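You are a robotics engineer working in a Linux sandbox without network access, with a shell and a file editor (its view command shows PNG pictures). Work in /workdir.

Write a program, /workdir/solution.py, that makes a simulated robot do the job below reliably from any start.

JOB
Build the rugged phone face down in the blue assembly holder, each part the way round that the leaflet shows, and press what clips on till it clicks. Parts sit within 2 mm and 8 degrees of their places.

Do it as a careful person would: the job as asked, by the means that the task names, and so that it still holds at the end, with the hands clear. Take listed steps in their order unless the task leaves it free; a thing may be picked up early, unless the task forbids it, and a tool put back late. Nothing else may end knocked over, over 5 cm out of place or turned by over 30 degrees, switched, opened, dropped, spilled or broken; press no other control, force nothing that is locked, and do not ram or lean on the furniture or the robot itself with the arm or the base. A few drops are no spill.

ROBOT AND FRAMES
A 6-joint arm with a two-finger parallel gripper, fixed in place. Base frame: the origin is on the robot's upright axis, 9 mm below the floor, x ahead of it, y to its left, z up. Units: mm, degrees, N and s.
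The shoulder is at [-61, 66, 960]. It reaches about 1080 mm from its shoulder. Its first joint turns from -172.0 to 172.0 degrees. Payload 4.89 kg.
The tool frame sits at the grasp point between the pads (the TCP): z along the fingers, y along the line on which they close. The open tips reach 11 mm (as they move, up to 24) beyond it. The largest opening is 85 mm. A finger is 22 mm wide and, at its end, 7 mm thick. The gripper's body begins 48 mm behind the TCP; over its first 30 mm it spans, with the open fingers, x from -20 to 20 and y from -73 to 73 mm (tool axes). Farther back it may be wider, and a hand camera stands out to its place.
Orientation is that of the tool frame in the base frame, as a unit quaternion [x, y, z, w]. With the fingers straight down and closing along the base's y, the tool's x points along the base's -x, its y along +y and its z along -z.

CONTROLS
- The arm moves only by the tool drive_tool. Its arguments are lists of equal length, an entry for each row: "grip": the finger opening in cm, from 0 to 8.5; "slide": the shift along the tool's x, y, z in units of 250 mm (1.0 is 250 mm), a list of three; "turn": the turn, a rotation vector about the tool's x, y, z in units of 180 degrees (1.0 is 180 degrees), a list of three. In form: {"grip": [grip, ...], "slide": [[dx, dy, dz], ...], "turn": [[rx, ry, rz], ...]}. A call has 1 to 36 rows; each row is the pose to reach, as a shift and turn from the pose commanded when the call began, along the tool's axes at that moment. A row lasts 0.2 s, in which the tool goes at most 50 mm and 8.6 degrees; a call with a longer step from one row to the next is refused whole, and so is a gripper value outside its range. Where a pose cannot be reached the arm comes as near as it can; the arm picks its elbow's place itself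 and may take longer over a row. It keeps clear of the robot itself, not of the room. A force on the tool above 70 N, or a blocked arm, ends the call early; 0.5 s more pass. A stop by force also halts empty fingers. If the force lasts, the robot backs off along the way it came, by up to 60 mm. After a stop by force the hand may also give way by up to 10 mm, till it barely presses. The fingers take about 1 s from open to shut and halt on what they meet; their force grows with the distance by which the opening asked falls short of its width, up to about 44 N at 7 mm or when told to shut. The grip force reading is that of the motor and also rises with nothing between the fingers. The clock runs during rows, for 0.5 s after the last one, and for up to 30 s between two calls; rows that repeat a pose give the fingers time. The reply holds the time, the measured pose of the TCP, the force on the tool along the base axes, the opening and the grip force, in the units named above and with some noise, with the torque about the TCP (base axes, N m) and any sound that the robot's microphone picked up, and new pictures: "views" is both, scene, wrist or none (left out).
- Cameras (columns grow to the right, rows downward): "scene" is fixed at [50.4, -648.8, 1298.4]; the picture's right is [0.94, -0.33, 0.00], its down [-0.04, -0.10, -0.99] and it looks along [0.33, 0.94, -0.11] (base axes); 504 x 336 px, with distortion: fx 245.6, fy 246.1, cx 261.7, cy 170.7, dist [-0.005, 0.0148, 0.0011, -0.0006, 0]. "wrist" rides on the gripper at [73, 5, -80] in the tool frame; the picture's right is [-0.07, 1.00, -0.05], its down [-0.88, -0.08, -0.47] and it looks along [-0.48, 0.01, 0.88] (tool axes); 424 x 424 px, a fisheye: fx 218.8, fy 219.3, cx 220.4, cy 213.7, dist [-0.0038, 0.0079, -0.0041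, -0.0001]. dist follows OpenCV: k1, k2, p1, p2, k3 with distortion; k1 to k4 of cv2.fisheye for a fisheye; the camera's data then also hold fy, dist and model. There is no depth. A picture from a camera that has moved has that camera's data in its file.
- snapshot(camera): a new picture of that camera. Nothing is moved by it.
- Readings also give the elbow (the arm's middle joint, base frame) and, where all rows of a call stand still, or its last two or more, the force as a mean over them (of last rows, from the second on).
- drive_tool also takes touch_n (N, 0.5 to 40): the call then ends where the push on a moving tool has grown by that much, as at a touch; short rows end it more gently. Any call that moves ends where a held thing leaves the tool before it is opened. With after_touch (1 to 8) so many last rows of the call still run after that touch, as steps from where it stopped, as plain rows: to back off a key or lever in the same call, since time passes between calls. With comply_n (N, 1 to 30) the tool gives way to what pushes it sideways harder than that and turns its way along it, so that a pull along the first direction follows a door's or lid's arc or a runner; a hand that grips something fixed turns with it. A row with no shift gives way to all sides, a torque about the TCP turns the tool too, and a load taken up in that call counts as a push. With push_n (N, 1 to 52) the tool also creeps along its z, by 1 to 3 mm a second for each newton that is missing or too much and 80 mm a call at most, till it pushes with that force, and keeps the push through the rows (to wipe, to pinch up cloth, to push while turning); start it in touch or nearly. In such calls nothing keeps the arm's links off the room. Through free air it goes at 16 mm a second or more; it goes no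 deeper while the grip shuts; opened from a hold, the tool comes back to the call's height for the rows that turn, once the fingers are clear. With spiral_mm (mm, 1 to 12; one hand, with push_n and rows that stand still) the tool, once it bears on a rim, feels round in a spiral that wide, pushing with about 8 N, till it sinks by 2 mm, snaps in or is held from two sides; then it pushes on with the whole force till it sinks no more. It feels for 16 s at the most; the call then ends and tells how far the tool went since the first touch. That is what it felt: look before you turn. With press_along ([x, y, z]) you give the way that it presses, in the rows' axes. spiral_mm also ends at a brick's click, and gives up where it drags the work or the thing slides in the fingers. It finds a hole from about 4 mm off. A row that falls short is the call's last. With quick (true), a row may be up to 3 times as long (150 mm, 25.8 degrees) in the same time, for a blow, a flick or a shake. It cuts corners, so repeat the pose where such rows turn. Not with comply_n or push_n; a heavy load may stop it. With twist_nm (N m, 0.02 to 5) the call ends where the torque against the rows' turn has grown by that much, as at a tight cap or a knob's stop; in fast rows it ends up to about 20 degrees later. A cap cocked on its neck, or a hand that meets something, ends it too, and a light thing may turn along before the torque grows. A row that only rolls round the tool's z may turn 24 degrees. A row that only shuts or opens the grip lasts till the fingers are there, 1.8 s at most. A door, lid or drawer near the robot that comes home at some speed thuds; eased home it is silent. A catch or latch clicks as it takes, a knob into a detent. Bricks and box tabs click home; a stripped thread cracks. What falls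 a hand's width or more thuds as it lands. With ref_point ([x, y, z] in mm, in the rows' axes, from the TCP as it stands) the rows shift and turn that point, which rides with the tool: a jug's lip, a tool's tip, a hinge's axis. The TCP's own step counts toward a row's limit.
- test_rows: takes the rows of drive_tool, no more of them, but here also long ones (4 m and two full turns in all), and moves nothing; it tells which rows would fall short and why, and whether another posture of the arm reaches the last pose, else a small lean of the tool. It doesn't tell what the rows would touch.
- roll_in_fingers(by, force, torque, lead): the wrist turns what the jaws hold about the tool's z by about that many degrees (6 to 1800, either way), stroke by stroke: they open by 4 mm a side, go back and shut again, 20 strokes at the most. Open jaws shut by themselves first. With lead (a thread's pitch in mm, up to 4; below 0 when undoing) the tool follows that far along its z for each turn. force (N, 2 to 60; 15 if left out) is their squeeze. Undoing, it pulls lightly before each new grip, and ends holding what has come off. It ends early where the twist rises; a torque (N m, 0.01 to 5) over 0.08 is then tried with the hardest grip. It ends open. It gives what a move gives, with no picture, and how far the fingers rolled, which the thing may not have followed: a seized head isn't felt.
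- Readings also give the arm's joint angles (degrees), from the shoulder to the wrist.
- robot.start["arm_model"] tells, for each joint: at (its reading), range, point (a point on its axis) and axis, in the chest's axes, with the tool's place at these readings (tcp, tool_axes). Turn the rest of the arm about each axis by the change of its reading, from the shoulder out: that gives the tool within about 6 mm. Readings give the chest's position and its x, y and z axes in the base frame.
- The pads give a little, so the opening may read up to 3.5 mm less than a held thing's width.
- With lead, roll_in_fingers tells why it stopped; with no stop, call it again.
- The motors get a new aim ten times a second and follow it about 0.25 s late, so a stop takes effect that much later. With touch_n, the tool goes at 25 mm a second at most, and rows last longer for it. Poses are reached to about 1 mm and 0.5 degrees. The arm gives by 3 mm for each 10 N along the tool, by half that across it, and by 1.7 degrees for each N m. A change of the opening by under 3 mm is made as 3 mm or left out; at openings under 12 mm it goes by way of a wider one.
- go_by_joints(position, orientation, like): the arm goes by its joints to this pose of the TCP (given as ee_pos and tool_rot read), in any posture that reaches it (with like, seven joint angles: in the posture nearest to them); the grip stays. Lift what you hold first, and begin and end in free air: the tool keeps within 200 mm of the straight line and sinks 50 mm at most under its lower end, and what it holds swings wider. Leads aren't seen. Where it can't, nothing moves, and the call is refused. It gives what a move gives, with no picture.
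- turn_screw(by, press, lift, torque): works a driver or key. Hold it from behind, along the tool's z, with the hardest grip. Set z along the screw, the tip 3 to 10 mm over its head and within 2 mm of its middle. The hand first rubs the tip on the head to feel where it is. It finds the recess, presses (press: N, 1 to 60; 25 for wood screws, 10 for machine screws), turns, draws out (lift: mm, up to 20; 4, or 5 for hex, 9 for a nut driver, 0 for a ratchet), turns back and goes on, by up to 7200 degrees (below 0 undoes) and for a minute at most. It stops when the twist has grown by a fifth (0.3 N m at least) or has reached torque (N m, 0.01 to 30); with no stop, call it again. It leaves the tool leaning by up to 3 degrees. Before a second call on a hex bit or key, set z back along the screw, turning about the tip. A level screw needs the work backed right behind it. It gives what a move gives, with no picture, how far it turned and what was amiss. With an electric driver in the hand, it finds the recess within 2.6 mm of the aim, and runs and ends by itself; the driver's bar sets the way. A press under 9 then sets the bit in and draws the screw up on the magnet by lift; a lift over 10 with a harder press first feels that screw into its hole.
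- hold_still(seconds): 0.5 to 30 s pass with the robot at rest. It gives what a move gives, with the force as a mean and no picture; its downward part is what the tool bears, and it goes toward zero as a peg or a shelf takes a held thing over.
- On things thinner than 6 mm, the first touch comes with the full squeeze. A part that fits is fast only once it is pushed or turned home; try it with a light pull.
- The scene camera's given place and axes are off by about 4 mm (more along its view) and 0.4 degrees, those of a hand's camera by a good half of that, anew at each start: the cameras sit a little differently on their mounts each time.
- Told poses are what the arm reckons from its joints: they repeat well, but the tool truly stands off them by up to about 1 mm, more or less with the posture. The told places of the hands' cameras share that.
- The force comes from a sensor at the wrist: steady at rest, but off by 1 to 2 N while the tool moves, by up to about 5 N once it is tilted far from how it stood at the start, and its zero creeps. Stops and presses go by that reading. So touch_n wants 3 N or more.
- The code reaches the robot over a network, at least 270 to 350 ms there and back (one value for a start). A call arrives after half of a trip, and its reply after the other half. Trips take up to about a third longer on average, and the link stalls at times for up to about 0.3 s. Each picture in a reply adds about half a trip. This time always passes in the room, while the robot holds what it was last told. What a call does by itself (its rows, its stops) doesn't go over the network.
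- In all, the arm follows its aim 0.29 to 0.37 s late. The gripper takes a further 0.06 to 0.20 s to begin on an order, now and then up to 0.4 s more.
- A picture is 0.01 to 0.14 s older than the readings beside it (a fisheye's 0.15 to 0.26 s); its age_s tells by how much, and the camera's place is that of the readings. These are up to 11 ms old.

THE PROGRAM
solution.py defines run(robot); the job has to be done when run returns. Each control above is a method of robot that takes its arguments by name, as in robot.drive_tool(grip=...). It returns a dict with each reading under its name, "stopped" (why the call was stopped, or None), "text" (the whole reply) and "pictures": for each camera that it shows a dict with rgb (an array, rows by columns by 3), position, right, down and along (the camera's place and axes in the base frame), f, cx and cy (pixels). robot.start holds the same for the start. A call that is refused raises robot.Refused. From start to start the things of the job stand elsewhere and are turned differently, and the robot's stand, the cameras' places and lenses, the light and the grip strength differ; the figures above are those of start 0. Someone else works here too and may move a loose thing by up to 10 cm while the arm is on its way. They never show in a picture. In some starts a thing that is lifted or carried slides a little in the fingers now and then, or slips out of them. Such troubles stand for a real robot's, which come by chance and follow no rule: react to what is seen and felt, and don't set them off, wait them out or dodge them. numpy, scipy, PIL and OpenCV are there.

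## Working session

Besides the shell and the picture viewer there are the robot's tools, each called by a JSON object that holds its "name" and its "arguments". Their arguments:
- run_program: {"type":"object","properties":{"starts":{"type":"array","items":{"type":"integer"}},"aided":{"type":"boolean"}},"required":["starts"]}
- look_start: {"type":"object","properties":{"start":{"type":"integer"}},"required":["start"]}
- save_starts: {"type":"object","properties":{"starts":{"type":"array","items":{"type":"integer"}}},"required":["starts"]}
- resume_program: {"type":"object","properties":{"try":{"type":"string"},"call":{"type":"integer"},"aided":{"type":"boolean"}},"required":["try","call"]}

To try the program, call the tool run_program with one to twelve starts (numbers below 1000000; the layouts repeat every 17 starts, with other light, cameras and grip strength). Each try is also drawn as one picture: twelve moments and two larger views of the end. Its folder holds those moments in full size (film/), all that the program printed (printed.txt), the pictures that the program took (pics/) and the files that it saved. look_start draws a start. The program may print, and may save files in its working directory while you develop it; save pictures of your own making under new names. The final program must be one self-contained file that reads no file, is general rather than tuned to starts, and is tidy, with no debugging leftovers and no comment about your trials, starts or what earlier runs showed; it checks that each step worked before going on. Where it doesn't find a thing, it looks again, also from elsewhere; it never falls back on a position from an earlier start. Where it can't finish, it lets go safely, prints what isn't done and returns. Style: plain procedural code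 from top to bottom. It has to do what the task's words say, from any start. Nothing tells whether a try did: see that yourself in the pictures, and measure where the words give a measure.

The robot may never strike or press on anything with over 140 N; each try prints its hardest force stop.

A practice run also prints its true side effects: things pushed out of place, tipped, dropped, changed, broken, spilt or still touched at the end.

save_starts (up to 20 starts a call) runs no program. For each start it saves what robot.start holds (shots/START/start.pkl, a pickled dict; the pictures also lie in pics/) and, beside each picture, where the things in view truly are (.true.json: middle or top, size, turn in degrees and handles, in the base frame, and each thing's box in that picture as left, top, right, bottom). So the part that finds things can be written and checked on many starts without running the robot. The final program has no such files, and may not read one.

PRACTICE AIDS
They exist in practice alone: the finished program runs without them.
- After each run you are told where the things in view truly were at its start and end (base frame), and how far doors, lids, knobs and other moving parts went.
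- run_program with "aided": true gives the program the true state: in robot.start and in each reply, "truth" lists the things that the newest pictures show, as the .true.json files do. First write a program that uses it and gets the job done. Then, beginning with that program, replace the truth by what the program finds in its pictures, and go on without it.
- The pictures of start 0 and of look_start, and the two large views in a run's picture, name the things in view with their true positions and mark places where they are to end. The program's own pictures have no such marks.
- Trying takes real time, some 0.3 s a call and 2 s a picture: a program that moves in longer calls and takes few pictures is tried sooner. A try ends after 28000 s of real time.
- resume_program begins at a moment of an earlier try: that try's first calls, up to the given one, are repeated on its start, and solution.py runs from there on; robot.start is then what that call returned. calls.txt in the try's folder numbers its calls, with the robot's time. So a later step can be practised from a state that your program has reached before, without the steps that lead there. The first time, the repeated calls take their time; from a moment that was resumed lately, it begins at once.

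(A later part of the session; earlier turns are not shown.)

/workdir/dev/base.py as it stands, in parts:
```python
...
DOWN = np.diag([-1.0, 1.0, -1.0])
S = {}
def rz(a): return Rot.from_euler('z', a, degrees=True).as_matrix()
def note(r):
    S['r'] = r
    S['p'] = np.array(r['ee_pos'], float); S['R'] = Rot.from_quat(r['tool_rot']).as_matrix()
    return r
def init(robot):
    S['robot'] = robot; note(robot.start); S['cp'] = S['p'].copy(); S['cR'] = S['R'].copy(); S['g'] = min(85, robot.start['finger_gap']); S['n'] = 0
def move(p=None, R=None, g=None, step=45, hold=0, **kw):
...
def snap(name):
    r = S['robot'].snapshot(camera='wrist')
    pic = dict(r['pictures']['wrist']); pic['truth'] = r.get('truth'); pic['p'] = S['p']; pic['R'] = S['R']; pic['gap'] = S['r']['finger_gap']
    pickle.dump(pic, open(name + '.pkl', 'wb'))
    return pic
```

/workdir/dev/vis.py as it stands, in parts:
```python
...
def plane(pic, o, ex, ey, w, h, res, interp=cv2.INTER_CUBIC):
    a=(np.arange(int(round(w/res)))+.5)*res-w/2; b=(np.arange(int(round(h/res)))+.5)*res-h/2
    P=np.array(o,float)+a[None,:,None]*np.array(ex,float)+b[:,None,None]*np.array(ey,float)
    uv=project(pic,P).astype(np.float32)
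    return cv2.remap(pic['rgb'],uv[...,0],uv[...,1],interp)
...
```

View /workdir/pics/a.png

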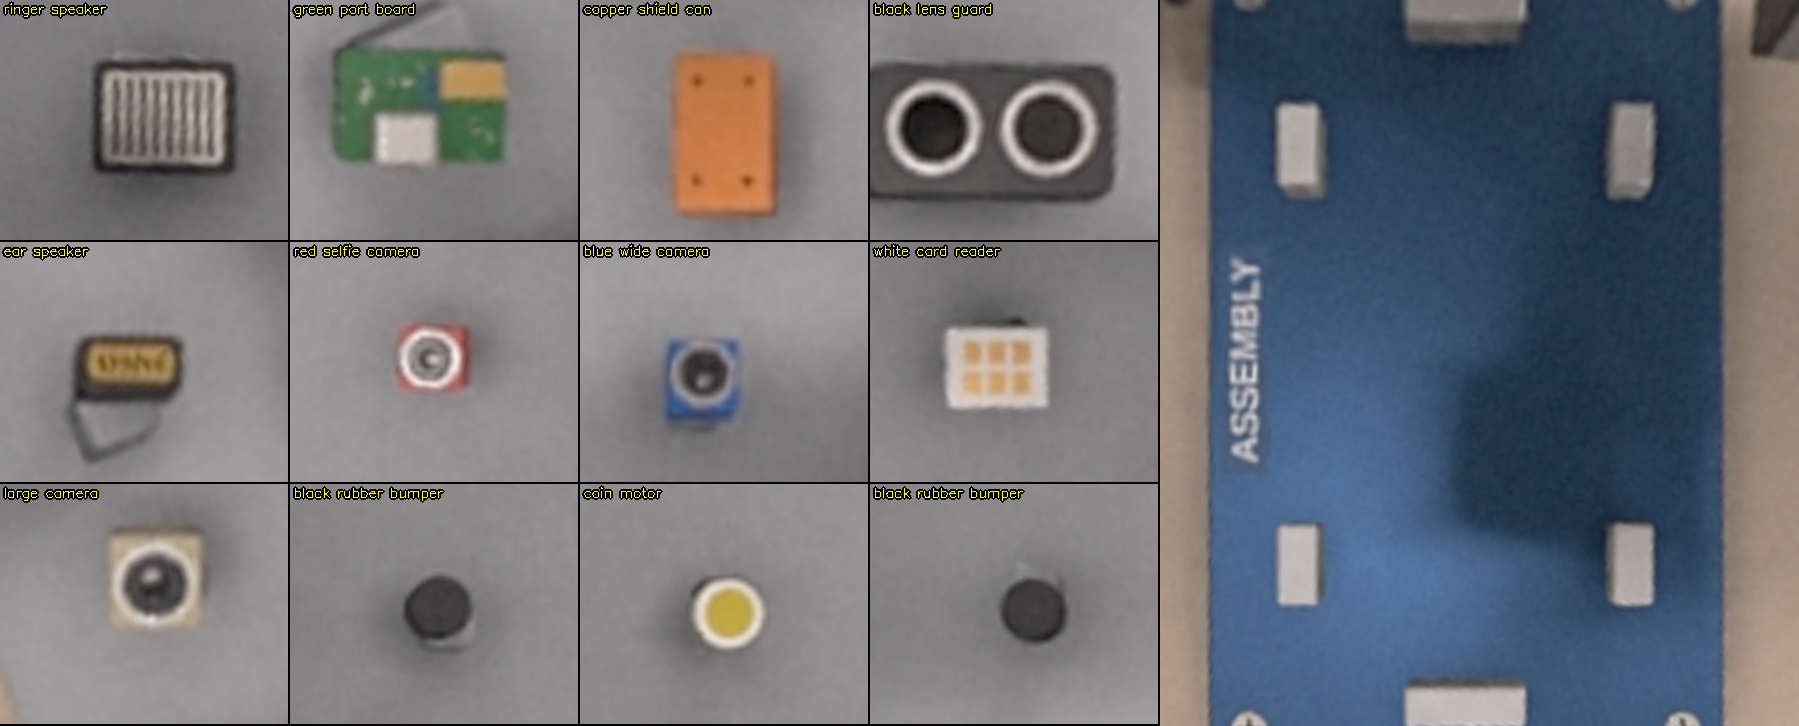

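```bash
cd /workdir; cat dev/base.py - > solution.py <<'EOF'
import time
def run(robot):
    init(robot); t0 = time.time()
    w = robot.start['pictures']['wrist']
    camt = S['R'].T @ (w['position'] - S['p'])
    def campose(c, R): return np.array(c, float) - R @ camt
    def show(tag):
        r = S['r']; print(tag, (S['p'] - S['cp']).round(2), Rot.from_matrix(S['R'] @ S['cR'].T).as_rotvec(degrees=True).round(2), S['p'], r['wrist_force'], r['finger_gap'], r['time_s'])
    k = 0
    c = np.array([524, 572, 758.])
    for yaw, tx, ty, off in ((0,0,0,(50,0,45)), (0,0,0,(100,0,45)), (0,0,0,(70,50,45)), (0,0,0,(70,-50,45)), (0,0,0,(70,0,120)), (90,0,0,(50,0,45)), (90,0,0,(90,0,45)), (-90,0,0,(50,0,45)), (-90,0,0,(90,0,45)), (45,0,0,(60,0,45)), (150,0,0,(60,0,45)), (0,0,25,(40,0,50)), (0,25,0,(60,-20,60)), (0,-25,0,(60,20,60)), (0,0,-20,(30,0,65))):
        R = rz(yaw) @ Rot.from_euler('xy', (tx, ty), degrees=True).as_matrix() @ DOWN
        if abs(Rot.from_matrix(R @ S['cR'].T).magnitude()) > 2.9: move(R=DOWN)
        move(c + rz(yaw) @ off, R, hold=2); show('cal'); snap('cal%d' % k); k += 1
    print('real', time.time() - t0)
    move((470, 350, 800), DOWN); show('at')
    for i in range(3): move(); show('same')
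    for d in (0.3, 0.3, 0.3, -0.3, -0.3, -0.3, 1, -1, 5, -5):
        move(S['cp'] + [d, 0, 0]); show('x%g' % d)
    for d in (0.3, 0.3, -0.3, -0.3, 5, -5):
        move(S['cp'] + [0, d, 0]); show('y%g' % d)
    for d in (-0.3, -0.3, -5, -5, 10):
        move(S['cp'] + [0, 0, d]); show('z%g' % d)
    print('real', time.time() - t0)
    for g in (85, 70, 60, 50, 40, 30, 20, 10, 0):
        move((470, 365, 772), DOWN, g=g, hold=4); show('g%d' % g); snap('g%d' % g)
        r = move((470, 365, 745), step=1, touch_n=3); show('touch')
        r = note(robot.hold_still(seconds=0.5)); print(r['ee_pos'], r['wrist_force'], r.get('mean force'))
    print(r['text']); print(r.keys())
    for i in range(6):
        move(S['cp'] + [0, 0, -2], hold=2); show('press')
    move((470, 365, 800)); show('up')
    print('real', time.time() - t0)
EOF
```

```text
(no output)
```

{"name": "run_program", "arguments": {"starts": [14], "aided": true}}

```text
start 14: the program ran to its end; ended at 159 s after 99 calls; force stops 0; side effects: none; picture: runs/005_start14/film.png
truly, at the start (base frame, mm): touch screen module middle [524.0, 653.0, 755.0], turned -90.0 degrees; logic board middle [652.0, 656.0, 755.0], turned -87.0 degrees; ringer speaker middle [590.0, 103.0, 757.0], turned 93.0 degrees; green port board middle [541.0, 239.0, 757.0], turned 64.0 degrees; rugged phone battery middle [651.0, 573.0, 756.0], turned -90.0 degrees; metal mid frame middle [524.0, 572.0, 756.0], turned -90.0 degrees; large camera middle [637.0, 99.0, 757.0], turned 67.0 degrees; copper shield can middle [640.0, 147.0, 757.0], turned -91.0 degrees; white card reader middle [587.0, 196.0, 757.0], turned -114.0 degrees; orange link strip middle [652.0, 494.0, 756.0], turned -90.0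 degrees; orange back shell middle [525.0, 492.0, 758.0], turned -90.0 degrees; black lens guard middle [535.0, 172.0, 757.0], turned -91.0 degrees; module board middle [562.0, 172.0, 748.0], turned -91.0 degrees; square microscope column middle [570.0, -43.0, 766.0], turned -85.0 degrees; stand parts board middle [628.0, -111.0, 748.0], turned -85.0 degrees; leaflet middle [870.0, 482.0, 876.0], turned -82.0 degrees
truly, at the end (base frame, mm): touch screen module middle [524.0, 653.0, 755.0], turned -90.0 degrees; logic board middle [652.0, 656.0, 755.0], turned -87.0 degrees; coin motor middle [486.0, 242.0, 757.0], turned 87.0 degrees; ringer speaker middle [590.0, 103.0, 757.0], turned 93.0 degrees; green port board middle [541.0, 239.0, 757.0], turned 64.0 degrees; rugged phone battery middle [651.0, 573.0, 756.0], turned -90.0 degrees; metal mid frame middle [524.0, 572.0, 756.0], turned -90.0 degrees; large camera middle [637.0, 99.0, 757.0], turned 67.0 degrees; copper shield can middle [640.0, 147.0, 757.0], turned -91.0 degrees; white card reader middle [587.0, 196.0, 757.0], turned -114.0 degrees; orange link strip middle [652.0, 494.0, 756.0], turned -90.0 degrees; orange back shell middle [525.0, 492.0, 758.0], turned -90.0 degrees; black lens guard middle [535.0, 172.0, 757.0], turned -91.0 degrees; black rubber bumper middle [484.0, 104.0, 757.0], turned 89.0 degrees; black rubber bumper middle [483.0, 197.0, 757.0], turned -91.0 degrees; black rubber bumper middle [482.0, 150.0, 757.0], turned -91.0 degrees
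n the row's line, as far along as the tool got
touch [0. 0. 0.] [0. 0. 0.] [469.7 365.2 764.5] [-0.1, 1.1, 0.9] 30.4 126.7
[469.7, 365.2, 764.6] [0.0, 1.1, 0.9] [-0.17, 1.02, 0.92]
g20 [-0.3  0.2 -0.6] [0.   0.   0.23] [469.7 365.2 771.4] [-0.3, 0.7, 0.1] 20.5 130.0
stopped stopped in row 10: the force on the tool changed by as much as was asked; the commanded pose now lies on the row's line, as far along as the tool got
touch [0. 0. 0.] [0. 0. 0.] [469.6 365.1 765.1] [0.1, 0.3, 0.3] 20.5 133.2
[469.6, 365.2, 765.1] [-0.1, 0.5, 0.0] [0.06, 0.34, 0.12]
g10 [ 0.8  0.2 -0.1] [0.   0.   0.23] [470.8 365.2 771.9] [-0.2, 0.8, -0.1] 10.3 136.6
stopped stopped in row 9: the force on the tool changed by as much as was asked; the commanded pose now lies on the row's line, as far along as the tool got
touch [0. 0. 0.] [0. 0. 0.] [471.  365.5 764.9] [-0.3, 0.7, 0.9] 10.3 139.8
[471.0, 365.5, 764.9] [-0.5, 0.8, 1.0] [-0.42, 0.62, 0.85]
g0 [-0.2 -0.5  0.4] [ 0.    0.   -0.23] [469.8 364.5 772.4] [-0.1, 1.0, 0.5] 0.0 143.1
stopped stopped in row 10: the force on the tool changed by as much as was asked; the commanded pose now lies on the row's line, as far along as the tool got
touch [0. 0. 0.] [0. 0. 0.] [469.3 364.4 764.8] [-0.6, 0.0, 1.0] 0.0 146.4
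[469.4, 364.5, 764.8] [-0.5, -0.1, 0.8] [-0.66, -0.07, 0.7]
time_s: 147.8
ee_pos: [469.4, 364.5, 764.8]
tool_rot: [0.002, 1.0, 0.0, 0.0]
wrist_force: [-0.5, -0.1, 0.8]
mean force: [-0.66, -0.07, 0.7]
moment: [0.01, -0.05, 0.0]
finger_gap: 0.0
grasp_force: 33.8
joint angles: [27.5, 29.5, 0.0, 116.0, 145.5, 90.0, 27.9]
elbow: [243.1, 103.1, 1330.2]
chest position: [-0.1, 0.1, 959.9]
chest axes: [[1.0, 0.0, 0.0], [0.0, 1.0, 0.0], [0.0, 0.0, 1.0]]
dict_keys(['stopped', 'text', 'time_s', 'ee_pos', 'tool_rot', 'wrist_force', 'mean force', 'moment', 'finger_gap', 'grasp_force', 'joint angles', 'elbow', 'chest position', 'chest axes', 'truth', 'pictures'])
press [0.1 0.1 2. ] [0. 0. 0.] [469.4 364.5 764.8] [-1.7, -1.0, 5.6] 0.0 149.3
press [0.1 0.1 4. ] [0. 0. 0.] [469.4 364.5 764.8] [-3.1, -1.5, 10.6] 0.0 150.9
press [0.1 0.1 6. ] [0. 0. 0.] [469.4 364.5 764.8] [-4.2, -2.3, 15.8] 0.0 152.4
press [0.1 0.1 8. ] [0. 0. 0.] [469.4 364.5 764.8] [-5.3, -2.7, 20.7] 0.0 154.0
press [ 0.1  0.1 10. ] [0. 0. 0.] [469.4 364.5 764.8] [-6.4, -3.4, 25.7] 0.0 155.6
press [ 0.1  0.1 12. ] [0. 0. 0.] [469.4 364.5 764.8] [-7.4, -4.3, 30.7] 0.0 157.2
up [-0.4  0.4 -0.1] [0. 0. 0.] [469.6 365.4 799.9] [-0.2, 0.1, -0.1] 0.0 158.5
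real 82.7751522064209
```

```bash
cd /workdir; cat runs/005_start14/printed.txt | tr -s ' ' | head -90
```

```text
cal [ 0.1 0. -0.5] [-0.11 0.11 0. ] [574.1 572. 802.5] [-0.1, 0.5, 0.4] 85.1 3.2
cal [0.2 0.1 0.5] [0. 0.11 0. ] [624.2 572.1 803.5] [-0.3, 0.4, 0.0] 85.1 5.5
cal [0.3 0.3 0.3] [-0.11 0.11 0. ] [594.3 622.3 803.3] [0.1, 0.6, 0.1] 85.1 7.7
cal [ 0.3 -0.1 0.2] [0. 0.11 0. ] [594.3 521.9 803.2] [0.1, 0.4, 0.4] 85.1 10.2
cal [0.2 0. 0. ] [0. 0.11 0. ] [594.2 572. 878. ] [-0.1, 0.3, 0.4] 85.1 12.5
cal [ 1. 0.3 -0.3] [-0.08 0.08 -0.16] [525. 622.3 802.7] [0.1, 0.5, 0.6] 85.1 16.6
cal [ 0.1 -0.4 -0.1] [-0.08 0.08 -0.16] [524.1 661.6 802.9] [-0.2, 0.6, 0.0] 85.1 18.6
cal [0.8 0. 0.2] [ 0.16 -0.16 -0. ] [524.8 522. 803.2] [0.2, 0.9, 0.2] 85.1 25.8
cal [ 0.4 -0.5 -0.4] [ 0.16 -0.16 -0. ] [524.4 481.5 802.6] [0.0, 1.0, 0.2] 85.1 27.8
cal [ 0.17 0.17 -0.1 ] [-0.11 -0.04 -0.33] [566.6 614.6 802.9] [0.2, 0.5, 0.6] 85.1 33.0
cal [ 0.56 0.2 -0.1 ] [ 0.08 -0.14 -0.02] [472.6 602.2 802.9] [0.1, 0.7, 0.1] 85.1 37.5
cal [ 0.8 -0.1 0.2] [-0.14 -0.04 -0.09] [564.8 571.9 808.2] [0.2, 0.3, 1.3] 85.1 43.2
cal [ 0.6 -0.3 0.1] [0.07 0. 0. ] [584.6 551.7 818.1] [0.1, 0.4, 0.5] 85.1 46.1
cal [-0.1 0. 0.1] [ 0.18 -0.22 0.05] [583.9 592. 818.1] [-0.4, 1.4, -0.1] 85.1 49.3
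cal [-0.1 0.1 0.1] [ 0.07 -0.04 0.25] [553.9 572.1 823.1] [-0.4, 1.6, -0.1] 85.1 51.9
real 31.64417004585266
at [0.2 0.3 0.3] [ 0.23 -0.11 0.23] [470.2 350.3 800.3] [0.1, 1.2, 0.5] 85.1 54.6
same [-0.1 0.3 0.2] [0. 0. 0.23] [469.9 350.3 800.2] [-0.2, 0.7, 0.5] 85.1 55.8
same [-0.1 0.3 0.3] [0. 0. 0.23] [469.9 350.3 800.3] [-0.2, 0.9, 0.3] 85.1 56.9
same [-0.1 0.3 0.2] [0. 0. 0.23] [469.9 350.3 800.2] [-0.1, 0.9, 0.6] 85.1 58.0
x0.3 [-0.4 0.3 0.2] [0. 0. 0.23] [469.9 350.3 800.2] [-0.3, 0.8, 0.5] 85.1 59.1
x0.3 [ 0.2 0.2 -0.1] [0. 0. 0.23] [470.8 350.2 799.9] [-0.3, 0.7, 0.5] 85.1 60.3
x0.3 [-0.1 0.3 0. ] [0. 0. 0.23] [470.8 350.3 800. ] [-0.2, 0.7, 0.5] 85.1 61.4
x-0.3 [0.2 0.3 0. ] [0. 0. 0.23] [470.8 350.3 800. ] [-0.4, 0.8, 0.3] 85.1 62.5
x-0.3 [0.5 0.3 0. ] [0. 0. 0.23] [470.8 350.3 800. ] [-0.1, 0.7, 0.3] 85.1 63.7
x-0.3 [-0.1 0.3 0.3] [0. 0. 0.23] [469.9 350.3 800.3] [-0.2, 0.9, 0.4] 85.1 64.8
x1 [-0.2 0.1 -0.1] [0. 0. 0.23] [470.8 350.1 799.9] [0.0, 0.8, 0.6] 85.1 65.9
x-1 [0. 0.5 0. ] [0. 0. 0.23] [470. 350.5 800. ] [-0.2, 0.9, 0.4] 85.1 67.1
x5 [ 0.1 -0.1 0. ] [0. 0.11 0.23] [475.1 349.9 800. ] [-0.6, 0.4, 0.6] 85.1 68.3
x-5 [0.4 0.2 0.3] [0. 0. 0.23] [470.4 350.2 800.3] [-0.1, 0.7, 0.2] 85.1 69.5
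y0.3 [0.3 0. 0.2] [0. 0. 0.23] [470.3 350.3 800.2] [0.1, 0.5, 0.1] 85.1 70.6
y0.3 [0.3 0.5 0.1] [0. 0. 0.23] [470.3 351.1 800.1] [0.4, 0.9, -0.2] 85.1 71.8
y-0.3 [ 0.1 -0.1 0.4] [0. 0. 0.23] [470.1 350.2 800.4] [-0.1, 0.8, 0.2] 85.1 72.9
y-0.3 [0.1 0.3 0.3] [0. 0. 0.23] [470.1 350.3 800.3] [-0.1, 1.0, 0.2] 85.1 74.0
y5 [-0.2 0.7 0. ] [-0.11 0. 0.23] [469.8 355.7 800. ] [0.2, 0.4, 0.5] 85.1 75.2
y-5 [0.3 0.1 0.3] [0. 0. 0.23] [470.3 350.1 800.3] [0.1, 0.9, 0.7] 85.1 76.4
z-0.3 [0.3 0.1 0.4] [0. 0. 0.23] [470.3 350.1 800.1] [-0.1, 1.0, 0.7] 85.1 77.5
z-0.3 [ 0.3 0.2 -0.3] [0. 0. 0.23] [470.3 350.2 799.1] [-0.2, 1.2, 0.3] 85.1 78.7
z-5 [ 0.2 0.2 -0.2] [0. 0.11 0.23] [470.2 350.2 794.2] [0.1, 0.0, -0.1] 85.1 79.9
z-5 [ 0.2 0.4 -0. ] [0. 0. 0.23] [470.2 350.4 789.4] [-0.3, 1.0, 0.2] 85.1 81.0
z10 [ 0.1 0. -0.1] [0. 0. 0.23] [470.1 350. 799.3] [0.0, 0.4, -0.2] 85.1 82.2
real 45.18549871444702
g85 [-0.2 0. -0.2] [0. 0. 0.23] [469.8 365. 771.8] [-0.7, 0.4, 0.7] 85.1 84.1
stopped stopped in row 23: the force on the tool changed by as much as was asked; the commanded pose now lies on the row's line, as far along as the tool got
touch [0. 0. 0.] [0. 0. 0.] [469.8 365. 751.7] [-0.2, 1.0, 1.2] 85.1 90.0
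[469.8, 365.1, 751.7] [-0.4, 1.0, 1.0] [-0.21, 0.93, 0.91]
g70 [0.1 0. 0. ] [ 0. 0. -0.34] [470.1 365. 772. ] [-0.1, 0.6, -0.1] 70.4 93.3
stopped stopped in row 17: the force on the tool changed by as much as was asked; the commanded pose now lies on the row's line, as far along as the tool got
touch [0. 0. 0.] [0. 0. 0.] [470.2 365.4 757. ] [0.2, 0.3, 0.3] 70.4 98.1
[470.2, 365.4, 757.0] [0.3, 0.1, 0.1] [0.4, 0.31, 0.26]
g60 [ 0.1 0.4 -0.6] [0. 0.11 0.23] [470.1 365.4 771.4] [0.0, 0.8, -0.8] 60.5 101.4
stopped stopped in row 15: the force on the tool changed by as much as was asked; the commanded pose now lies on the row's line, as far along as the tool got
touch [0. 0. 0.] [0. 0. 0.] [470. 365.2 759.7] [-0.4, 0.6, 0.0] 60.5 105.7
[470.1, 365.3, 759.7] [-0.1, 0.6, 0.0] [-0.26, 0.59, -0.1]
g50 [ 0.1 -0.4 -0.1] [ 0. 0. -0.23] [470.1 364.6 771.9] [-0.1, 0.4, 0.0] 50.4 109.0
stopped stopped in row 13: the force on the tool changed by as much as was asked; the commanded pose now lies on the row's line, as far along as the tool got
touch [0. 0. 0.] [0. 0. 0.] [470. 364.7 761.8] [-0.1, 0.6, 0.0] 50.4 113.2
[470.1, 364.7, 761.8] [0.0, 0.5, 0.1] [-0.09, 0.54, -0.06]
g40 [ 0.2 -0.3 0. ] [0. 0. 0.23] [470.2 364.7 772. ] [-0.1, 0.6, 0.3] 40.5 116.5
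stopped stopped in row 11: the force on the tool changed by as much as was asked; the commanded pose now lies on the row's line, as far along as the tool got
touch [0. 0. 0.] [0. 0. 0.] [470.3 364.6 763.5] [0.0, 0.7, 1.0] 40.5 120.1
[470.4, 364.6, 763.5] [-0.3, 0.7, 0.8] [-0.2, 0.78, 0.73]
g30 [-0.3 0. -0.9] [ 0. 0. -0.34] [469.7 365. 771.1] [0.6, 1.2, 0.6] 30.4 123.4
stopped stopped in row 10: the force on the tool changed by as much as was asked; the commanded pose now lies on the row's line, as far along as the tool got
touch [0. 0. 0.] [0. 0. 0.] [469.7 365.2 764.5] [-0.1, 1.1, 0.9] 30.4 126.7
[469.7, 365.2, 764.6] [0.0, 1.1, 0.9] [-0.17, 1.02, 0.92]
g20 [-0.3 0.2 -0.6] [0. 0. 0.23] [469.7 365.2 771.4] [-0.3, 0.7, 0.1] 20.5 130.0
stopped stopped in row 10: the force on the tool changed by as much as was asked; the commanded pose now lies on the row's line, as far along as the tool got
touch [0. 0. 0.] [0. 0. 0.] [469.6 365.1 765.1] [0.1, 0.3, 0.3] 20.5 133.2
[469.6, 365.2, 765.1] [-0.1, 0.5, 0.0] [0.06, 0.34, 0.12]
g10 [ 0.8 0.2 -0.1] [0. 0. 0.23] [470.8 365.2 771.9] [-0.2, 0.8, -0.1] 10.3 136.6
stopped stopped in row 9: the force on the tool changed by as much as was asked; the commanded pose now lies on the row's line, as far along as the tool got
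touch [0. 0. 0.] [0. 0. 0.] [471. 365.5 764.9] [-0.3, 0.7, 0.9] 10.3 139.8
[471.0, 365.5, 764.9] [-0.5, 0.8, 1.0] [-0.42, 0.62, 0.85]
g0 [-0.2 -0.5 0.4] [ 0. 0. -0.23] [469.8 364.5 772.4] [-0.1, 1.0, 0.5] 0.0 143.1
stopped stopped in row 10: the force on the tool changed by as much as was asked; the commanded pose now lies on the row's line, as far along as the tool got
touch [0. 0. 0.] [0. 0. 0.] [469.3 364.4 764.8] [-0.6, 0.0, 1.0] 0.0 146.4
[469.4, 364.5, 764.8] [-0.5, -0.1, 0.8] [-0.66, -0.07, 0.7]
time_s: 147.8
ee_pos: [469.4, 364.5, 764.8]
tool_rot: [0.002, 1.0, 0.0, 0.0]
wrist_force: [-0.5, -0.1, 0.8]
mean force: [-0.66, -0.07, 0.7]
moment: [0.01, -0.05, 0.0]
finger_gap: 0.0
grasp_force: 33.8
joint angles: [27.5, 29.5, 0.0, 116.0, 145.5, 90.0, 27.9]
elbow: [243.1, 103.1, 1330.2]
chest position: [-0.1, 0.1, 959.9]
chest axes: [[1.0, 0.0, 0.0], [0.0, 1.0, 0.0], [0.0, 0.0, 1.0]]
```

```bash
cd /workdir; (cat dev/base.py; sed -n '/^def project/,/^def save/p' dev/vis.py | head -n -1; cat - ) > solution.py <<'EOF'
import cv2
def reach(p, R):
    p5 = p - 242 * R[:, 2] - [60, 0, 960]; d = np.hypot(*p5[:2]); a = np.arctan2(p5[1], p5[0]) - np.arcsin(134 / d)
    n = np.array([-np.sin(a), np.cos(a), 0]); b = np.cross(R[:, 2], n); b /= np.linalg.norm(b)
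    return np.linalg.norm(p5 - 134 * n - 100 * b)
def run(robot):
    init(robot)
    w = robot.start['pictures']['wrist']
    camt = S['R'].T @ (w['position'] - S['p'])
    def campose(c, R):
        p = np.array(c, float) - R @ camt
        while reach(p, R) > 805: p[:2] -= 3 * (p[:2] - [60, 0]) / np.linalg.norm(p[:2] - [60, 0])
        return p
    Rb = Rot.from_euler('y', 15, degrees=True).as_matrix() @ DOWN
    ys = (50, 330, 600) if S['p'][1] < 330 else (600, 330, 50)
    best = None; T = {}
    for y in ys:
        move(campose((600, y, 1110), Rb), Rb, hold=1); p = snap('over%d' % y)
        for t in p['truth']: T[t['name']] = t
        if y == 330:
            im = plane(p, (650, 330, 752), (1, 0, 0), (0, 1, 0), 500, 600, 2).astype(float)
            m = ((im[..., 2] > 1.5 * im[..., 0] + 5)).astype(np.uint8)
            cs = cv2.findContours(m, cv2.RETR_EXTERNAL, cv2.CHAIN_APPROX_NONE)[0]
            (u, v), wh, a = cv2.minAreaRect(max(cs, key=cv2.contourArea))
            H = np.array([400 + 2 * u, 30 + 2 * v, 755])
    def c(n): return np.array(T[n]['centre'])
    zt = c('metal mid frame')[2]; H[2] = zt
    if 'leaflet' in T:
        yaw = T['leaflet']['yaw'] + 90; u = rz(yaw) @ [1, 0, 0]
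        R = rz(yaw) @ Rot.from_euler('y', -50, degrees=True).as_matrix() @ DOWN
        move(campose(c('leaflet') - 210 * u + [0, 0, 140], R), R, hold=1); snap('leaf')
    for n, q in (('big', (c('metal mid frame') * 2 + c('rugged phone battery')) / 3), ('small', c('black lens guard') + [25, 0, 0]), ('holder', H)):
        move(campose(q + [0, 0, 215], Rb), Rb, hold=1); p = snap('mid_' + n)
        for t in p['truth']: T[t['name']] = t
    k = 0
    for yaw, tx, ty, off in ((0,0,0,(50,0,55)), (0,0,0,(100,40,55)), (0,0,0,(100,-40,55)), (90,0,0,(70,0,55)), (0,0,25,(40,0,60)), (-90,0,0,(70,0,55)), (0,25,0,(70,-20,65))):
        R = rz(yaw) @ Rot.from_euler('xy', (tx, ty), degrees=True).as_matrix() @ DOWN
        move(H + rz(yaw) @ off, R, hold=1); snap('cal%d' % k); k += 1
    m = c('module board') if 'module board' in T else c('black lens guard') + [25, 0, 0]
    k = 0
    for q in (m + [50, 45, 0], m + [50, -45, 0], m + [-50, -45, 0], m + [-50, 45, 0], c('orange back shell'), c('metal mid frame'), c('touch screen module'), c('rugged phone battery') + [0, 50, 0], c('orange link strip')):
        move(campose((q[0], q[1], zt + 125), DOWN), DOWN, hold=1); snap('close%d' % k); k += 1
    move(S['cp'] * [1, 1, 0] + [0, 0, 1000]); move((250, 400, 1050), Rot.from_euler('y', 30, degrees=True).as_matrix() @ DOWN)
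EOF
```

```text
(no output)
```

{"name": "run_program", "arguments": {"starts": [0,1,2,3,4,5,6,7,8], "aided": true}}

```text
start 0: the program crashed; ended at 0 s after 0 calls; force stops 0; side effects: none; picture: runs/006_start0/film.png
truly, at the start (base frame, mm): touch screen module middle [572.0, 721.0, 764.0], turned -89.0 degrees; rugged phone battery middle [710.0, 636.0, 765.0], turned -89.0 degrees; metal mid frame middle [573.0, 634.0, 764.0], turned -89.0 degrees; orange back shell middle [574.0, 547.0, 767.0], turned -89.0 degrees; black lens guard middle [645.0, 182.0, 764.0], turned -90.0 degrees
truly, at the end (base frame, mm): touch screen module middle [572.0, 721.0, 764.0], turned -89.0 degrees; rugged phone battery middle [710.0, 636.0, 765.0], turned -89.0 degrees; metal mid frame middle [573.0, 634.0, 764.0], turned -89.0 degrees; orange back shell middle [574.0, 547.0, 767.0], turned -89.0 degrees; black lens guard middle [645.0, 182.0, 764.0], turned -90.0 degrees
Traceback (most recent call last):
  File "solution.py", line 41, in <module>
    def plane(pic, o, ex, ey, w, h, res, interp=cv2.INTER_CUBIC):
                                                ^^^
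NameError: name 'cv2' is not defined

start 1: the program crashed; ended at 0 s after 0 calls; force stops 0; side effects: none; picture: runs/006_start1/film.png
truly, at the start (base frame, mm): touch screen module middle [614.0, 736.0, 752.0], turned -78.0 degrees; logic board middle [747.0, 765.0, 752.0], turned 86.0 degrees; rugged phone battery middle [763.0, 679.0, 753.0], turned -78.0 degrees; metal mid frame middle [631.0, 652.0, 753.0], turned -78.0 degrees; orange back shell middle [648.0, 569.0, 755.0], turned -78.0 degrees
truly, at the end (base frame, mm): touch screen module middle [614.0, 736.0, 752.0], turned -78.0 degrees; logic board middle [747.0, 765.0, 752.0], turned 86.0 degrees; rugged phone battery middle [763.0, 679.0, 753.0], turned -78.0 degrees; metal mid frame middle [631.0, 652.0, 753.0], turned -78.0 degrees; orange back shell middle [648.0, 569.0, 755.0], turned -78.0 degrees
Traceback (most recent call last):
  File "solution.py", line 41, in <module>
    def plane(pic, o, ex, ey, w, h, res, interp=cv2.INTER_CUBIC):
                                                ^^^
NameError: name 'cv2' is not defined

start 2: the program crashed; ended at 0 s after 0 calls; force stops 0; side effects: none; picture: runs/006_start2/film.png
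truly, at the start (base frame, mm): touch screen module middle [741.0, 563.0, 759.0], turned 86.0 degrees; logic board middle [876.0, 549.0, 759.0], turned -91.0 degrees; ringer speaker middle [847.0, -41.0, 761.0], turned 100.0 degrees; green port board middle [799.0, 108.0, 761.0], turned -113.0 degrees; rugged phone battery middle [864.0, 466.0, 760.0], turned -95.0 degrees; metal mid frame middle [732.0, 479.0, 760.0], turned -95.0 degrees; orange link strip middle [856.0, 385.0, 760.0], turned -95.0 degrees; orange back shell middle [719.0, 388.0, 762.0], turned 83.0 degrees; black lens guard middle [801.0, 32.0, 761.0], turned -91.0 degrees; module board middle [826.0, 32.0, 752.0], turned -91.0 degrees; square microscope column middle [741.0, -173.0, 770.0], turned -95.0 degrees; black column foot middle [657.0, -278.0, 769.0], turned -95.0 degrees
truly, at the end (base frame, mm): touch screen module middle [741.0, 563.0, 759.0], turned 86.0 degrees; logic board middle [876.0, 549.0, 759.0], turned -91.0 degrees; ringer speaker middle [847.0, -41.0, 761.0], turned 100.0 degrees; green port board middle [799.0, 108.0, 761.0], turned -113.0 degrees; rugged phone battery middle [864.0, 466.0, 760.0], turned -95.0 degrees; metal mid frame middle [732.0, 479.0, 760.0], turned -95.0 degrees; orange link strip middle [856.0, 385.0, 760.0], turned -95.0 degrees; orange back shell middle [719.0, 388.0, 762.0], turned 83.0 degrees; black lens guard middle [801.0, 32.0, 761.0], turned -91.0 degrees; module board middle [826.0, 32.0, 752.0], turned -91.0 degrees; square microscope column middle [741.0, -173.0, 770.0], turned -95.0 degrees; black column foot middle [657.0, -278.0, 769.0], turned -95.0 degrees
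Traceback (most recent call last):
  File "solution.py", line 41, in <module>
    def plane(pic, o, ex, ey, w, h, res, interp=cv2.INTER_CUBIC):
                                                ^^^
NameError: name 'cv2' is not defined

start 3: the program crashed; ended at 0 s after 0 calls; force stops 0; side effects: none; picture: runs/006_start3/film.png
truly, at the start (base frame, mm): touch screen module middle [660.0, 572.0, 751.0], turned -89.0 degrees; logic board middle [794.0, 578.0, 751.0], turned 75.0 degrees; green port board middle [724.0, 119.0, 753.0], turned -79.0 degrees; rugged phone battery middle [793.0, 492.0, 752.0], turned -89.0 degrees; metal mid frame middle [662.0, 489.0, 752.0], turned -89.0 degrees; copper shield can middle [815.0, 3.0, 753.0], turned -95.0 degrees; orange link strip middle [795.0, 409.0, 752.0], turned -89.0 degrees; orange back shell middle [664.0, 405.0, 754.0], turned -89.0 degrees; black lens guard middle [712.0, 38.0, 753.0], turned -95.0 degrees; module board middle [739.0, 36.0, 744.0], turned -95.0 degrees; square microscope column middle [638.0, -162.0, 765.0], turned -96.0 degrees
truly, at the end (base frame, mm): touch screen module middle [660.0, 572.0, 751.0], turned -89.0 degrees; logic board middle [794.0, 578.0, 751.0], turned 75.0 degrees; green port board middle [724.0, 119.0, 753.0], turned -79.0 degrees; rugged phone battery middle [793.0, 492.0, 752.0], turned -89.0 degrees; metal mid frame middle [662.0, 489.0, 752.0], turned -89.0 degrees; copper shield can middle [815.0, 3.0, 753.0], turned -95.0 degrees; orange link strip middle [795.0, 409.0, 752.0], turned -89.0 degrees; orange back shell middle [664.0, 405.0, 754.0], turned -89.0 degrees; black lens guard middle [712.0, 38.0, 753.0], turned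 -95.0 degrees; module board middle [739.0, 36.0, 744.0], turned -95.0 degrees; square microscope column middle [638.0, -162.0, 765.0], turned -96.0 degrees
Traceback (most recent call last):
  File "solution.py", line 41, in <module>
    def plane(pic, o, ex, ey, w, h, res, interp=cv2.INTER_CUBIC):
                                                ^^^
NameError: name 'cv2' is not defined

start 4: the program crashed; ended at 0 s after 0 calls; force stops 0; side effects: none; picture: runs/006_start4/film.png
truly, at the start (base frame, mm): touch screen module middle [561.0, 670.0, 746.0], turned -86.0 degrees; logic board middle [692.0, 679.0, 745.0], turned 105.0 degrees; ringer speaker middle [650.0, 79.0, 748.0], turned -113.0 degrees; green port board middle [619.0, 246.0, 748.0], turned 89.0 degrees; rugged phone battery middle [701.0, 593.0, 747.0], turned -86.0 degrees; metal mid frame middle [566.0, 584.0, 746.0], turned -86.0 degrees; copper shield can middle [704.0, 125.0, 747.0], turned -98.0 degrees; orange link strip middle [707.0, 508.0, 746.0], turned -86.0 degrees; orange back shell middle [571.0, 499.0, 749.0], turned -86.0 degrees; black lens guard middle [608.0, 165.0, 747.0], turned -98.0 degrees; module board middle [633.0, 161.0, 738.0], turned -98.0 degrees; square microscope column middle [639.0, -64.0, 755.0], turned -89.0 degrees; black column foot middle [570.0, -172.0, 754.0], turned -89.0 degrees
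truly, at the end (base frame, mm): touch screen module middle [561.0, 670.0, 746.0], turned -86.0 degrees; logic board middle [692.0, 679.0, 745.0], turned 105.0 degrees; ringer speaker middle [650.0, 79.0, 748.0], turned -113.0 degrees; green port board middle [619.0, 246.0, 748.0], turned 89.0 degrees; rugged phone battery middle [701.0, 593.0, 747.0], turned -86.0 degrees; metal mid frame middle [566.0, 584.0, 746.0], turned -86.0 degrees; copper shield can middle [704.0, 125.0, 747.0], turned -98.0 degrees; orange link strip middle [707.0, 508.0, 746.0], turned -86.0 degrees; orange back shell middle [571.0, 499.0, 749.0], turned -86.0 degrees; black lens guard middle [608.0, 165.0, 747.0], turned -98.0 degrees; module board middle [633.0, 161.0, 738.0], turned -98.0 degrees; square microscope column middle [639.0, -64.0, 755.0], turned -89.0 degrees; black column foot middle [570.0, -172.0, 754.0], turned -89.0 degrees
Traceback (most recent call last):
  File "solution.py", line 41, in <module>
    def plane(pic, o, ex, ey, w, h, res, interp=cv2.INTER_CUBIC):
                                                ^^^
NameError: name 'cv2' is not defined

start 5: the program crashed; ended at 0 s after 0 calls; force stops 0; side effects: none; picture: runs/006_start5/film.png
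truly, at the start (base frame, mm): touch screen module middle [593.0, 706.0, 751.0], turned -74.0 degrees; logic board middle [717.0, 741.0, 750.0], turned -74.0 degrees; ringer speaker middle [788.0, 135.0, 752.0], turned -95.0 degrees; green port board middle [690.0, 265.0, 752.0], turned -65.0 degrees; rugged phone battery middle [739.0, 662.0, 752.0], turned -74.0 degrees; metal mid frame middle [615.0, 627.0, 751.0], turned -74.0 degrees; copper shield can middle [826.0, 198.0, 751.0], turned -75.0 degrees; orange link strip middle [761.0, 584.0, 751.0], turned -74.0 degrees; orange back shell middle [637.0, 548.0, 754.0], turned -74.0 degrees; black lens guard middle [713.0, 194.0, 751.0], turned -75.0 degrees; phone parts board middle [665.0, 641.0, 746.0], turned -74.0 degrees; module board middle [739.0, 201.0, 743.0], turned -75.0 degrees
truly, at the end (base frame, mm): touch screen module middle [593.0, 706.0, 751.0], turned -74.0 degrees; logic board middle [717.0, 741.0, 750.0], turned -74.0 degrees; ringer speaker middle [788.0, 135.0, 752.0], turned -95.0 degrees; green port board middle [690.0, 265.0, 752.0], turned -65.0 degrees; rugged phone battery middle [739.0, 662.0, 752.0], turned -74.0 degrees; metal mid frame middle [615.0, 627.0, 751.0], turned -74.0 degrees; copper shield can middle [826.0, 198.0, 751.0], turned -75.0 degrees; orange link strip middle [761.0, 584.0, 751.0], turned -74.0 degrees; orange back shell middle [637.0, 548.0, 754.0], turned -74.0 degrees; black lens guard middle [713.0, 194.0, 751.0], turned -75.0 degrees; phone parts board middle [665.0, 641.0, 746.0], turned -74.0 degrees; module board middle [739.0, 201.0, 743.0], turned -75.0 degrees
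Traceback (most recent call last):
  File "solution.py", line 41, in <module>
    def plane(pic, o, ex, ey, w, h, res, interp=cv2.INTER_CUBIC):
                                                ^^^
NameError: name 'cv2' is not defined

start 6: the program crashed; ended at 0 s after 0 calls; force stops 0; side effects: none; picture: runs/006_start6/film.png
truly, at the start (base frame, mm): touch screen module middle [486.0, 649.0, 759.0], turned -86.0 degrees; logic board middle [618.0, 660.0, 758.0], turned 114.0 degrees; ringer speaker middle [601.0, 77.0, 760.0], turned -91.0 degrees; green port board middle [553.0, 235.0, 760.0], turned -91.0 degrees; rugged phone battery middle [621.0, 577.0, 760.0], turned -86.0 degrees; metal mid frame middle [493.0, 567.0, 759.0], turned -86.0 degrees; copper shield can middle [653.0, 126.0, 760.0], turned 109.0 degrees; white card reader middle [602.0, 177.0, 760.0], turned 82.0 degrees; orange link strip middle [627.0, 497.0, 759.0], turned -86.0 degrees; orange back shell middle [499.0, 486.0, 762.0], turned -86.0 degrees; black lens guard middle [552.0, 156.0, 760.0], turned -91.0 degrees; module board middle [577.0, 156.0, 751.0], turned -91.0 degrees; phone parts board middle [544.0, 571.0, 754.0], turned -86.0 degrees; square microscope column middle [581.0, -57.0, 772.0], turned -87.0 degrees
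truly, at the end (base frame, mm): touch screen module middle [486.0, 649.0, 759.0], turned -86.0 degrees; logic board middle [618.0, 660.0, 758.0], turned 114.0 degrees; ringer speaker middle [601.0, 77.0, 760.0], turned -91.0 degrees; green port board middle [553.0, 235.0, 760.0], turned -91.0 degrees; rugged phone battery middle [621.0, 577.0, 760.0], turned -86.0 degrees; metal mid frame middle [493.0, 567.0, 759.0], turned -86.0 degrees; copper shield can middle [653.0, 126.0, 760.0], turned 109.0 degrees; white card reader middle [602.0, 177.0, 760.0], turned 82.0 degrees; orange link strip middle [627.0, 497.0, 759.0], turned -86.0 degrees; orange back shell middle [499.0, 486.0, 762.0], turned -86.0 degrees; black lens guard middle [552.0, 156.0, 760.0], turned -91.0 degrees; module board middle [577.0, 156.0, 751.0], turned -91.0 degrees; phone parts board middle [544.0, 571.0, 754.0], turned -86.0 degrees; square microscope column middle [581.0, -57.0, 772.0], turned -87.0 degrees
Traceback (most recent call last):
  File "solution.py", line 41, in <module>
    def plane(pic, o, ex, ey, w, h, res, interp=cv2.INTER_CUBIC):
                                                ^^^
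NameError: name 'cv2' is not defined

start 7: the program crashed; ended at 0 s after 0 calls; force stops 0; side effects: none; picture: runs/006_start7/film.png
truly, at the start (base frame, mm): touch screen module middle [547.0, 758.0, 760.0], turned 94.0 degrees; logic board middle [686.0, 766.0, 759.0], turned -88.0 degrees; ringer speaker middle [714.0, 155.0, 761.0], turned -112.0 degrees; green port board middle [631.0, 290.0, 761.0], turned -109.0 degrees; rugged phone battery middle [687.0, 680.0, 761.0], turned -87.0 degrees; metal mid frame middle [555.0, 673.0, 760.0], turned -87.0 degrees; orange link strip middle [691.0, 598.0, 760.0], turned -87.0 degrees; orange back shell middle [559.0, 589.0, 763.0], turned 93.0 degrees; black lens guard middle [651.0, 216.0, 761.0], turned -79.0 degrees; phone parts board middle [608.0, 676.0, 755.0], turned -87.0 degrees
truly, at the end (base frame, mm): touch screen module middle [547.0, 758.0, 760.0], turned 94.0 degrees; logic board middle [686.0, 766.0, 759.0], turned -88.0 degrees; ringer speaker middle [714.0, 155.0, 761.0], turned -112.0 degrees; green port board middle [631.0, 290.0, 761.0], turned -109.0 degrees; rugged phone battery middle [687.0, 680.0, 761.0], turned -87.0 degrees; metal mid frame middle [555.0, 673.0, 760.0], turned -87.0 degrees; orange link strip middle [691.0, 598.0, 760.0], turned -87.0 degrees; orange back shell middle [559.0, 589.0, 763.0], turned 93.0 degrees; black lens guard middle [651.0, 216.0, 761.0], turned -79.0 degrees; phone parts board middle [608.0, 676.0, 755.0], turned -87.0 degrees
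Traceback (most recent call last):
  File "solution.py", line 41, in <module>
    def plane(pic, o, ex, ey, w, h, res, interp=cv2.INTER_CUBIC):
                                                ^^^
NameError: name 'cv2' is not defined

start 8: the program crashed; ended at 0 s after 0 calls; force stops 0; side effects: none; picture: runs/006_start8/film.png
truly, at the start (base frame, mm): touch screen module middle [676.0, 523.0, 750.0], turned -91.0 degrees; logic board middle [809.0, 524.0, 749.0], turned -95.0 degrees; ringer speaker middle [666.0, -75.0, 750.0], turned 70.0 degrees; green port board middle [722.0, 75.0, 750.0], turned 26.0 degrees; rugged phone battery middle [811.0, 435.0, 751.0], turned -91.0 degrees; metal mid frame middle [675.0, 437.0, 750.0], turned -91.0 degrees; orange link strip middle [810.0, 350.0, 750.0], turned -91.0 degrees; orange back shell middle [674.0, 350.0, 753.0], turned -91.0 degrees; black lens guard middle [676.0, 20.0, 750.0], turned -131.0 degrees; black column foot middle [564.0, -307.0, 762.0], turned -95.0 degrees; square microscope column middle [654.0, -192.0, 763.0], turned -95.0 degrees; white focus mount middle [698.0, -318.0, 770.0], turned -95.0 degrees; stand parts board middle [704.0, -278.0, 743.0], turned -95.0 degrees; microscope base middle [695.0, -495.0, 745.0], turned -95.0 degrees; stereo microscope head middle [828.0, -321.0, 798.0], turned -95.0 degrees
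truly, at the end (base frame, mm): touch screen module middle [676.0, 523.0, 750.0], turned -91.0 degrees; logic board middle [809.0, 524.0, 749.0], turned -95.0 degrees; ringer speaker middle [666.0, -75.0, 750.0], turned 70.0 degrees; green port board middle [722.0, 75.0, 750.0], turned 26.0 degrees; rugged phone battery middle [811.0, 435.0, 751.0], turned -91.0 degrees; metal mid frame middle [675.0, 437.0, 750.0], turned -91.0 degrees; orange link strip middle [810.0, 350.0, 750.0], turned -91.0 degrees; orange back shell middle [674.0, 350.0, 753.0], turned -91.0 degrees; black lens guard middle [676.0, 20.0, 750.0], turned -131.0 degrees; black column foot middle [564.0, -307.0, 762.0], turned -95.0 degrees; square microscope column middle [654.0, -192.0, 763.0], turned -95.0 degrees; white focus mount middle [698.0, -318.0, 770.0], turned -95.0 degrees; stand parts board middle [704.0, -278.0, 743.0], turned -95.0 degrees; microscope base middle [695.0, -495.0, 745.0], turned -95.0 degrees; stereo microscope head middle [828.0, -321.0, 798.0], turned -95.0 degrees
Traceback (most recent call last):
  File "solution.py", line 41, in <module>
    def plane(pic, o, ex, ey, w, h, res, interp=cv2.INTER_CUBIC):
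                                                ^^^
NameError: name 'cv2' is not defined
```

```bash
cd /workdir; sed -i '1s/.*/import numpy as np, pickle, json, cv2/' solution.py dev/base.py; python3 -c "import solution"; cp solution.py dev/collect1.py
```

```text
(no output)
```

{"name": "run_program", "arguments": {"starts": [1], "aided": true}}

```text
start 1: the program ran to its end; ended at 75 s after 48 calls; force stops 0; side effects: none; picture: runs/007_start1/film.png
truly, at the start (base frame, mm): touch screen module middle [614.0, 736.0, 752.0], turned -78.0 degrees; logic board middle [747.0, 765.0, 752.0], turned 86.0 degrees; rugged phone battery middle [763.0, 679.0, 753.0], turned -78.0 degrees; metal mid frame middle [631.0, 652.0, 753.0], turned -78.0 degrees; orange back shell middle [648.0, 569.0, 755.0], turned -78.0 degrees
truly, at the end (base frame, mm): touch screen module middle [614.0, 736.0, 752.0], turned -78.0 degrees; rugged phone battery middle [763.0, 679.0, 753.0], turned -78.0 degrees; metal mid frame middle [631.0, 652.0, 753.0], turned -78.0 degrees; orange back shell middle [648.0, 569.0, 755.0], turned -78.0 degrees
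```

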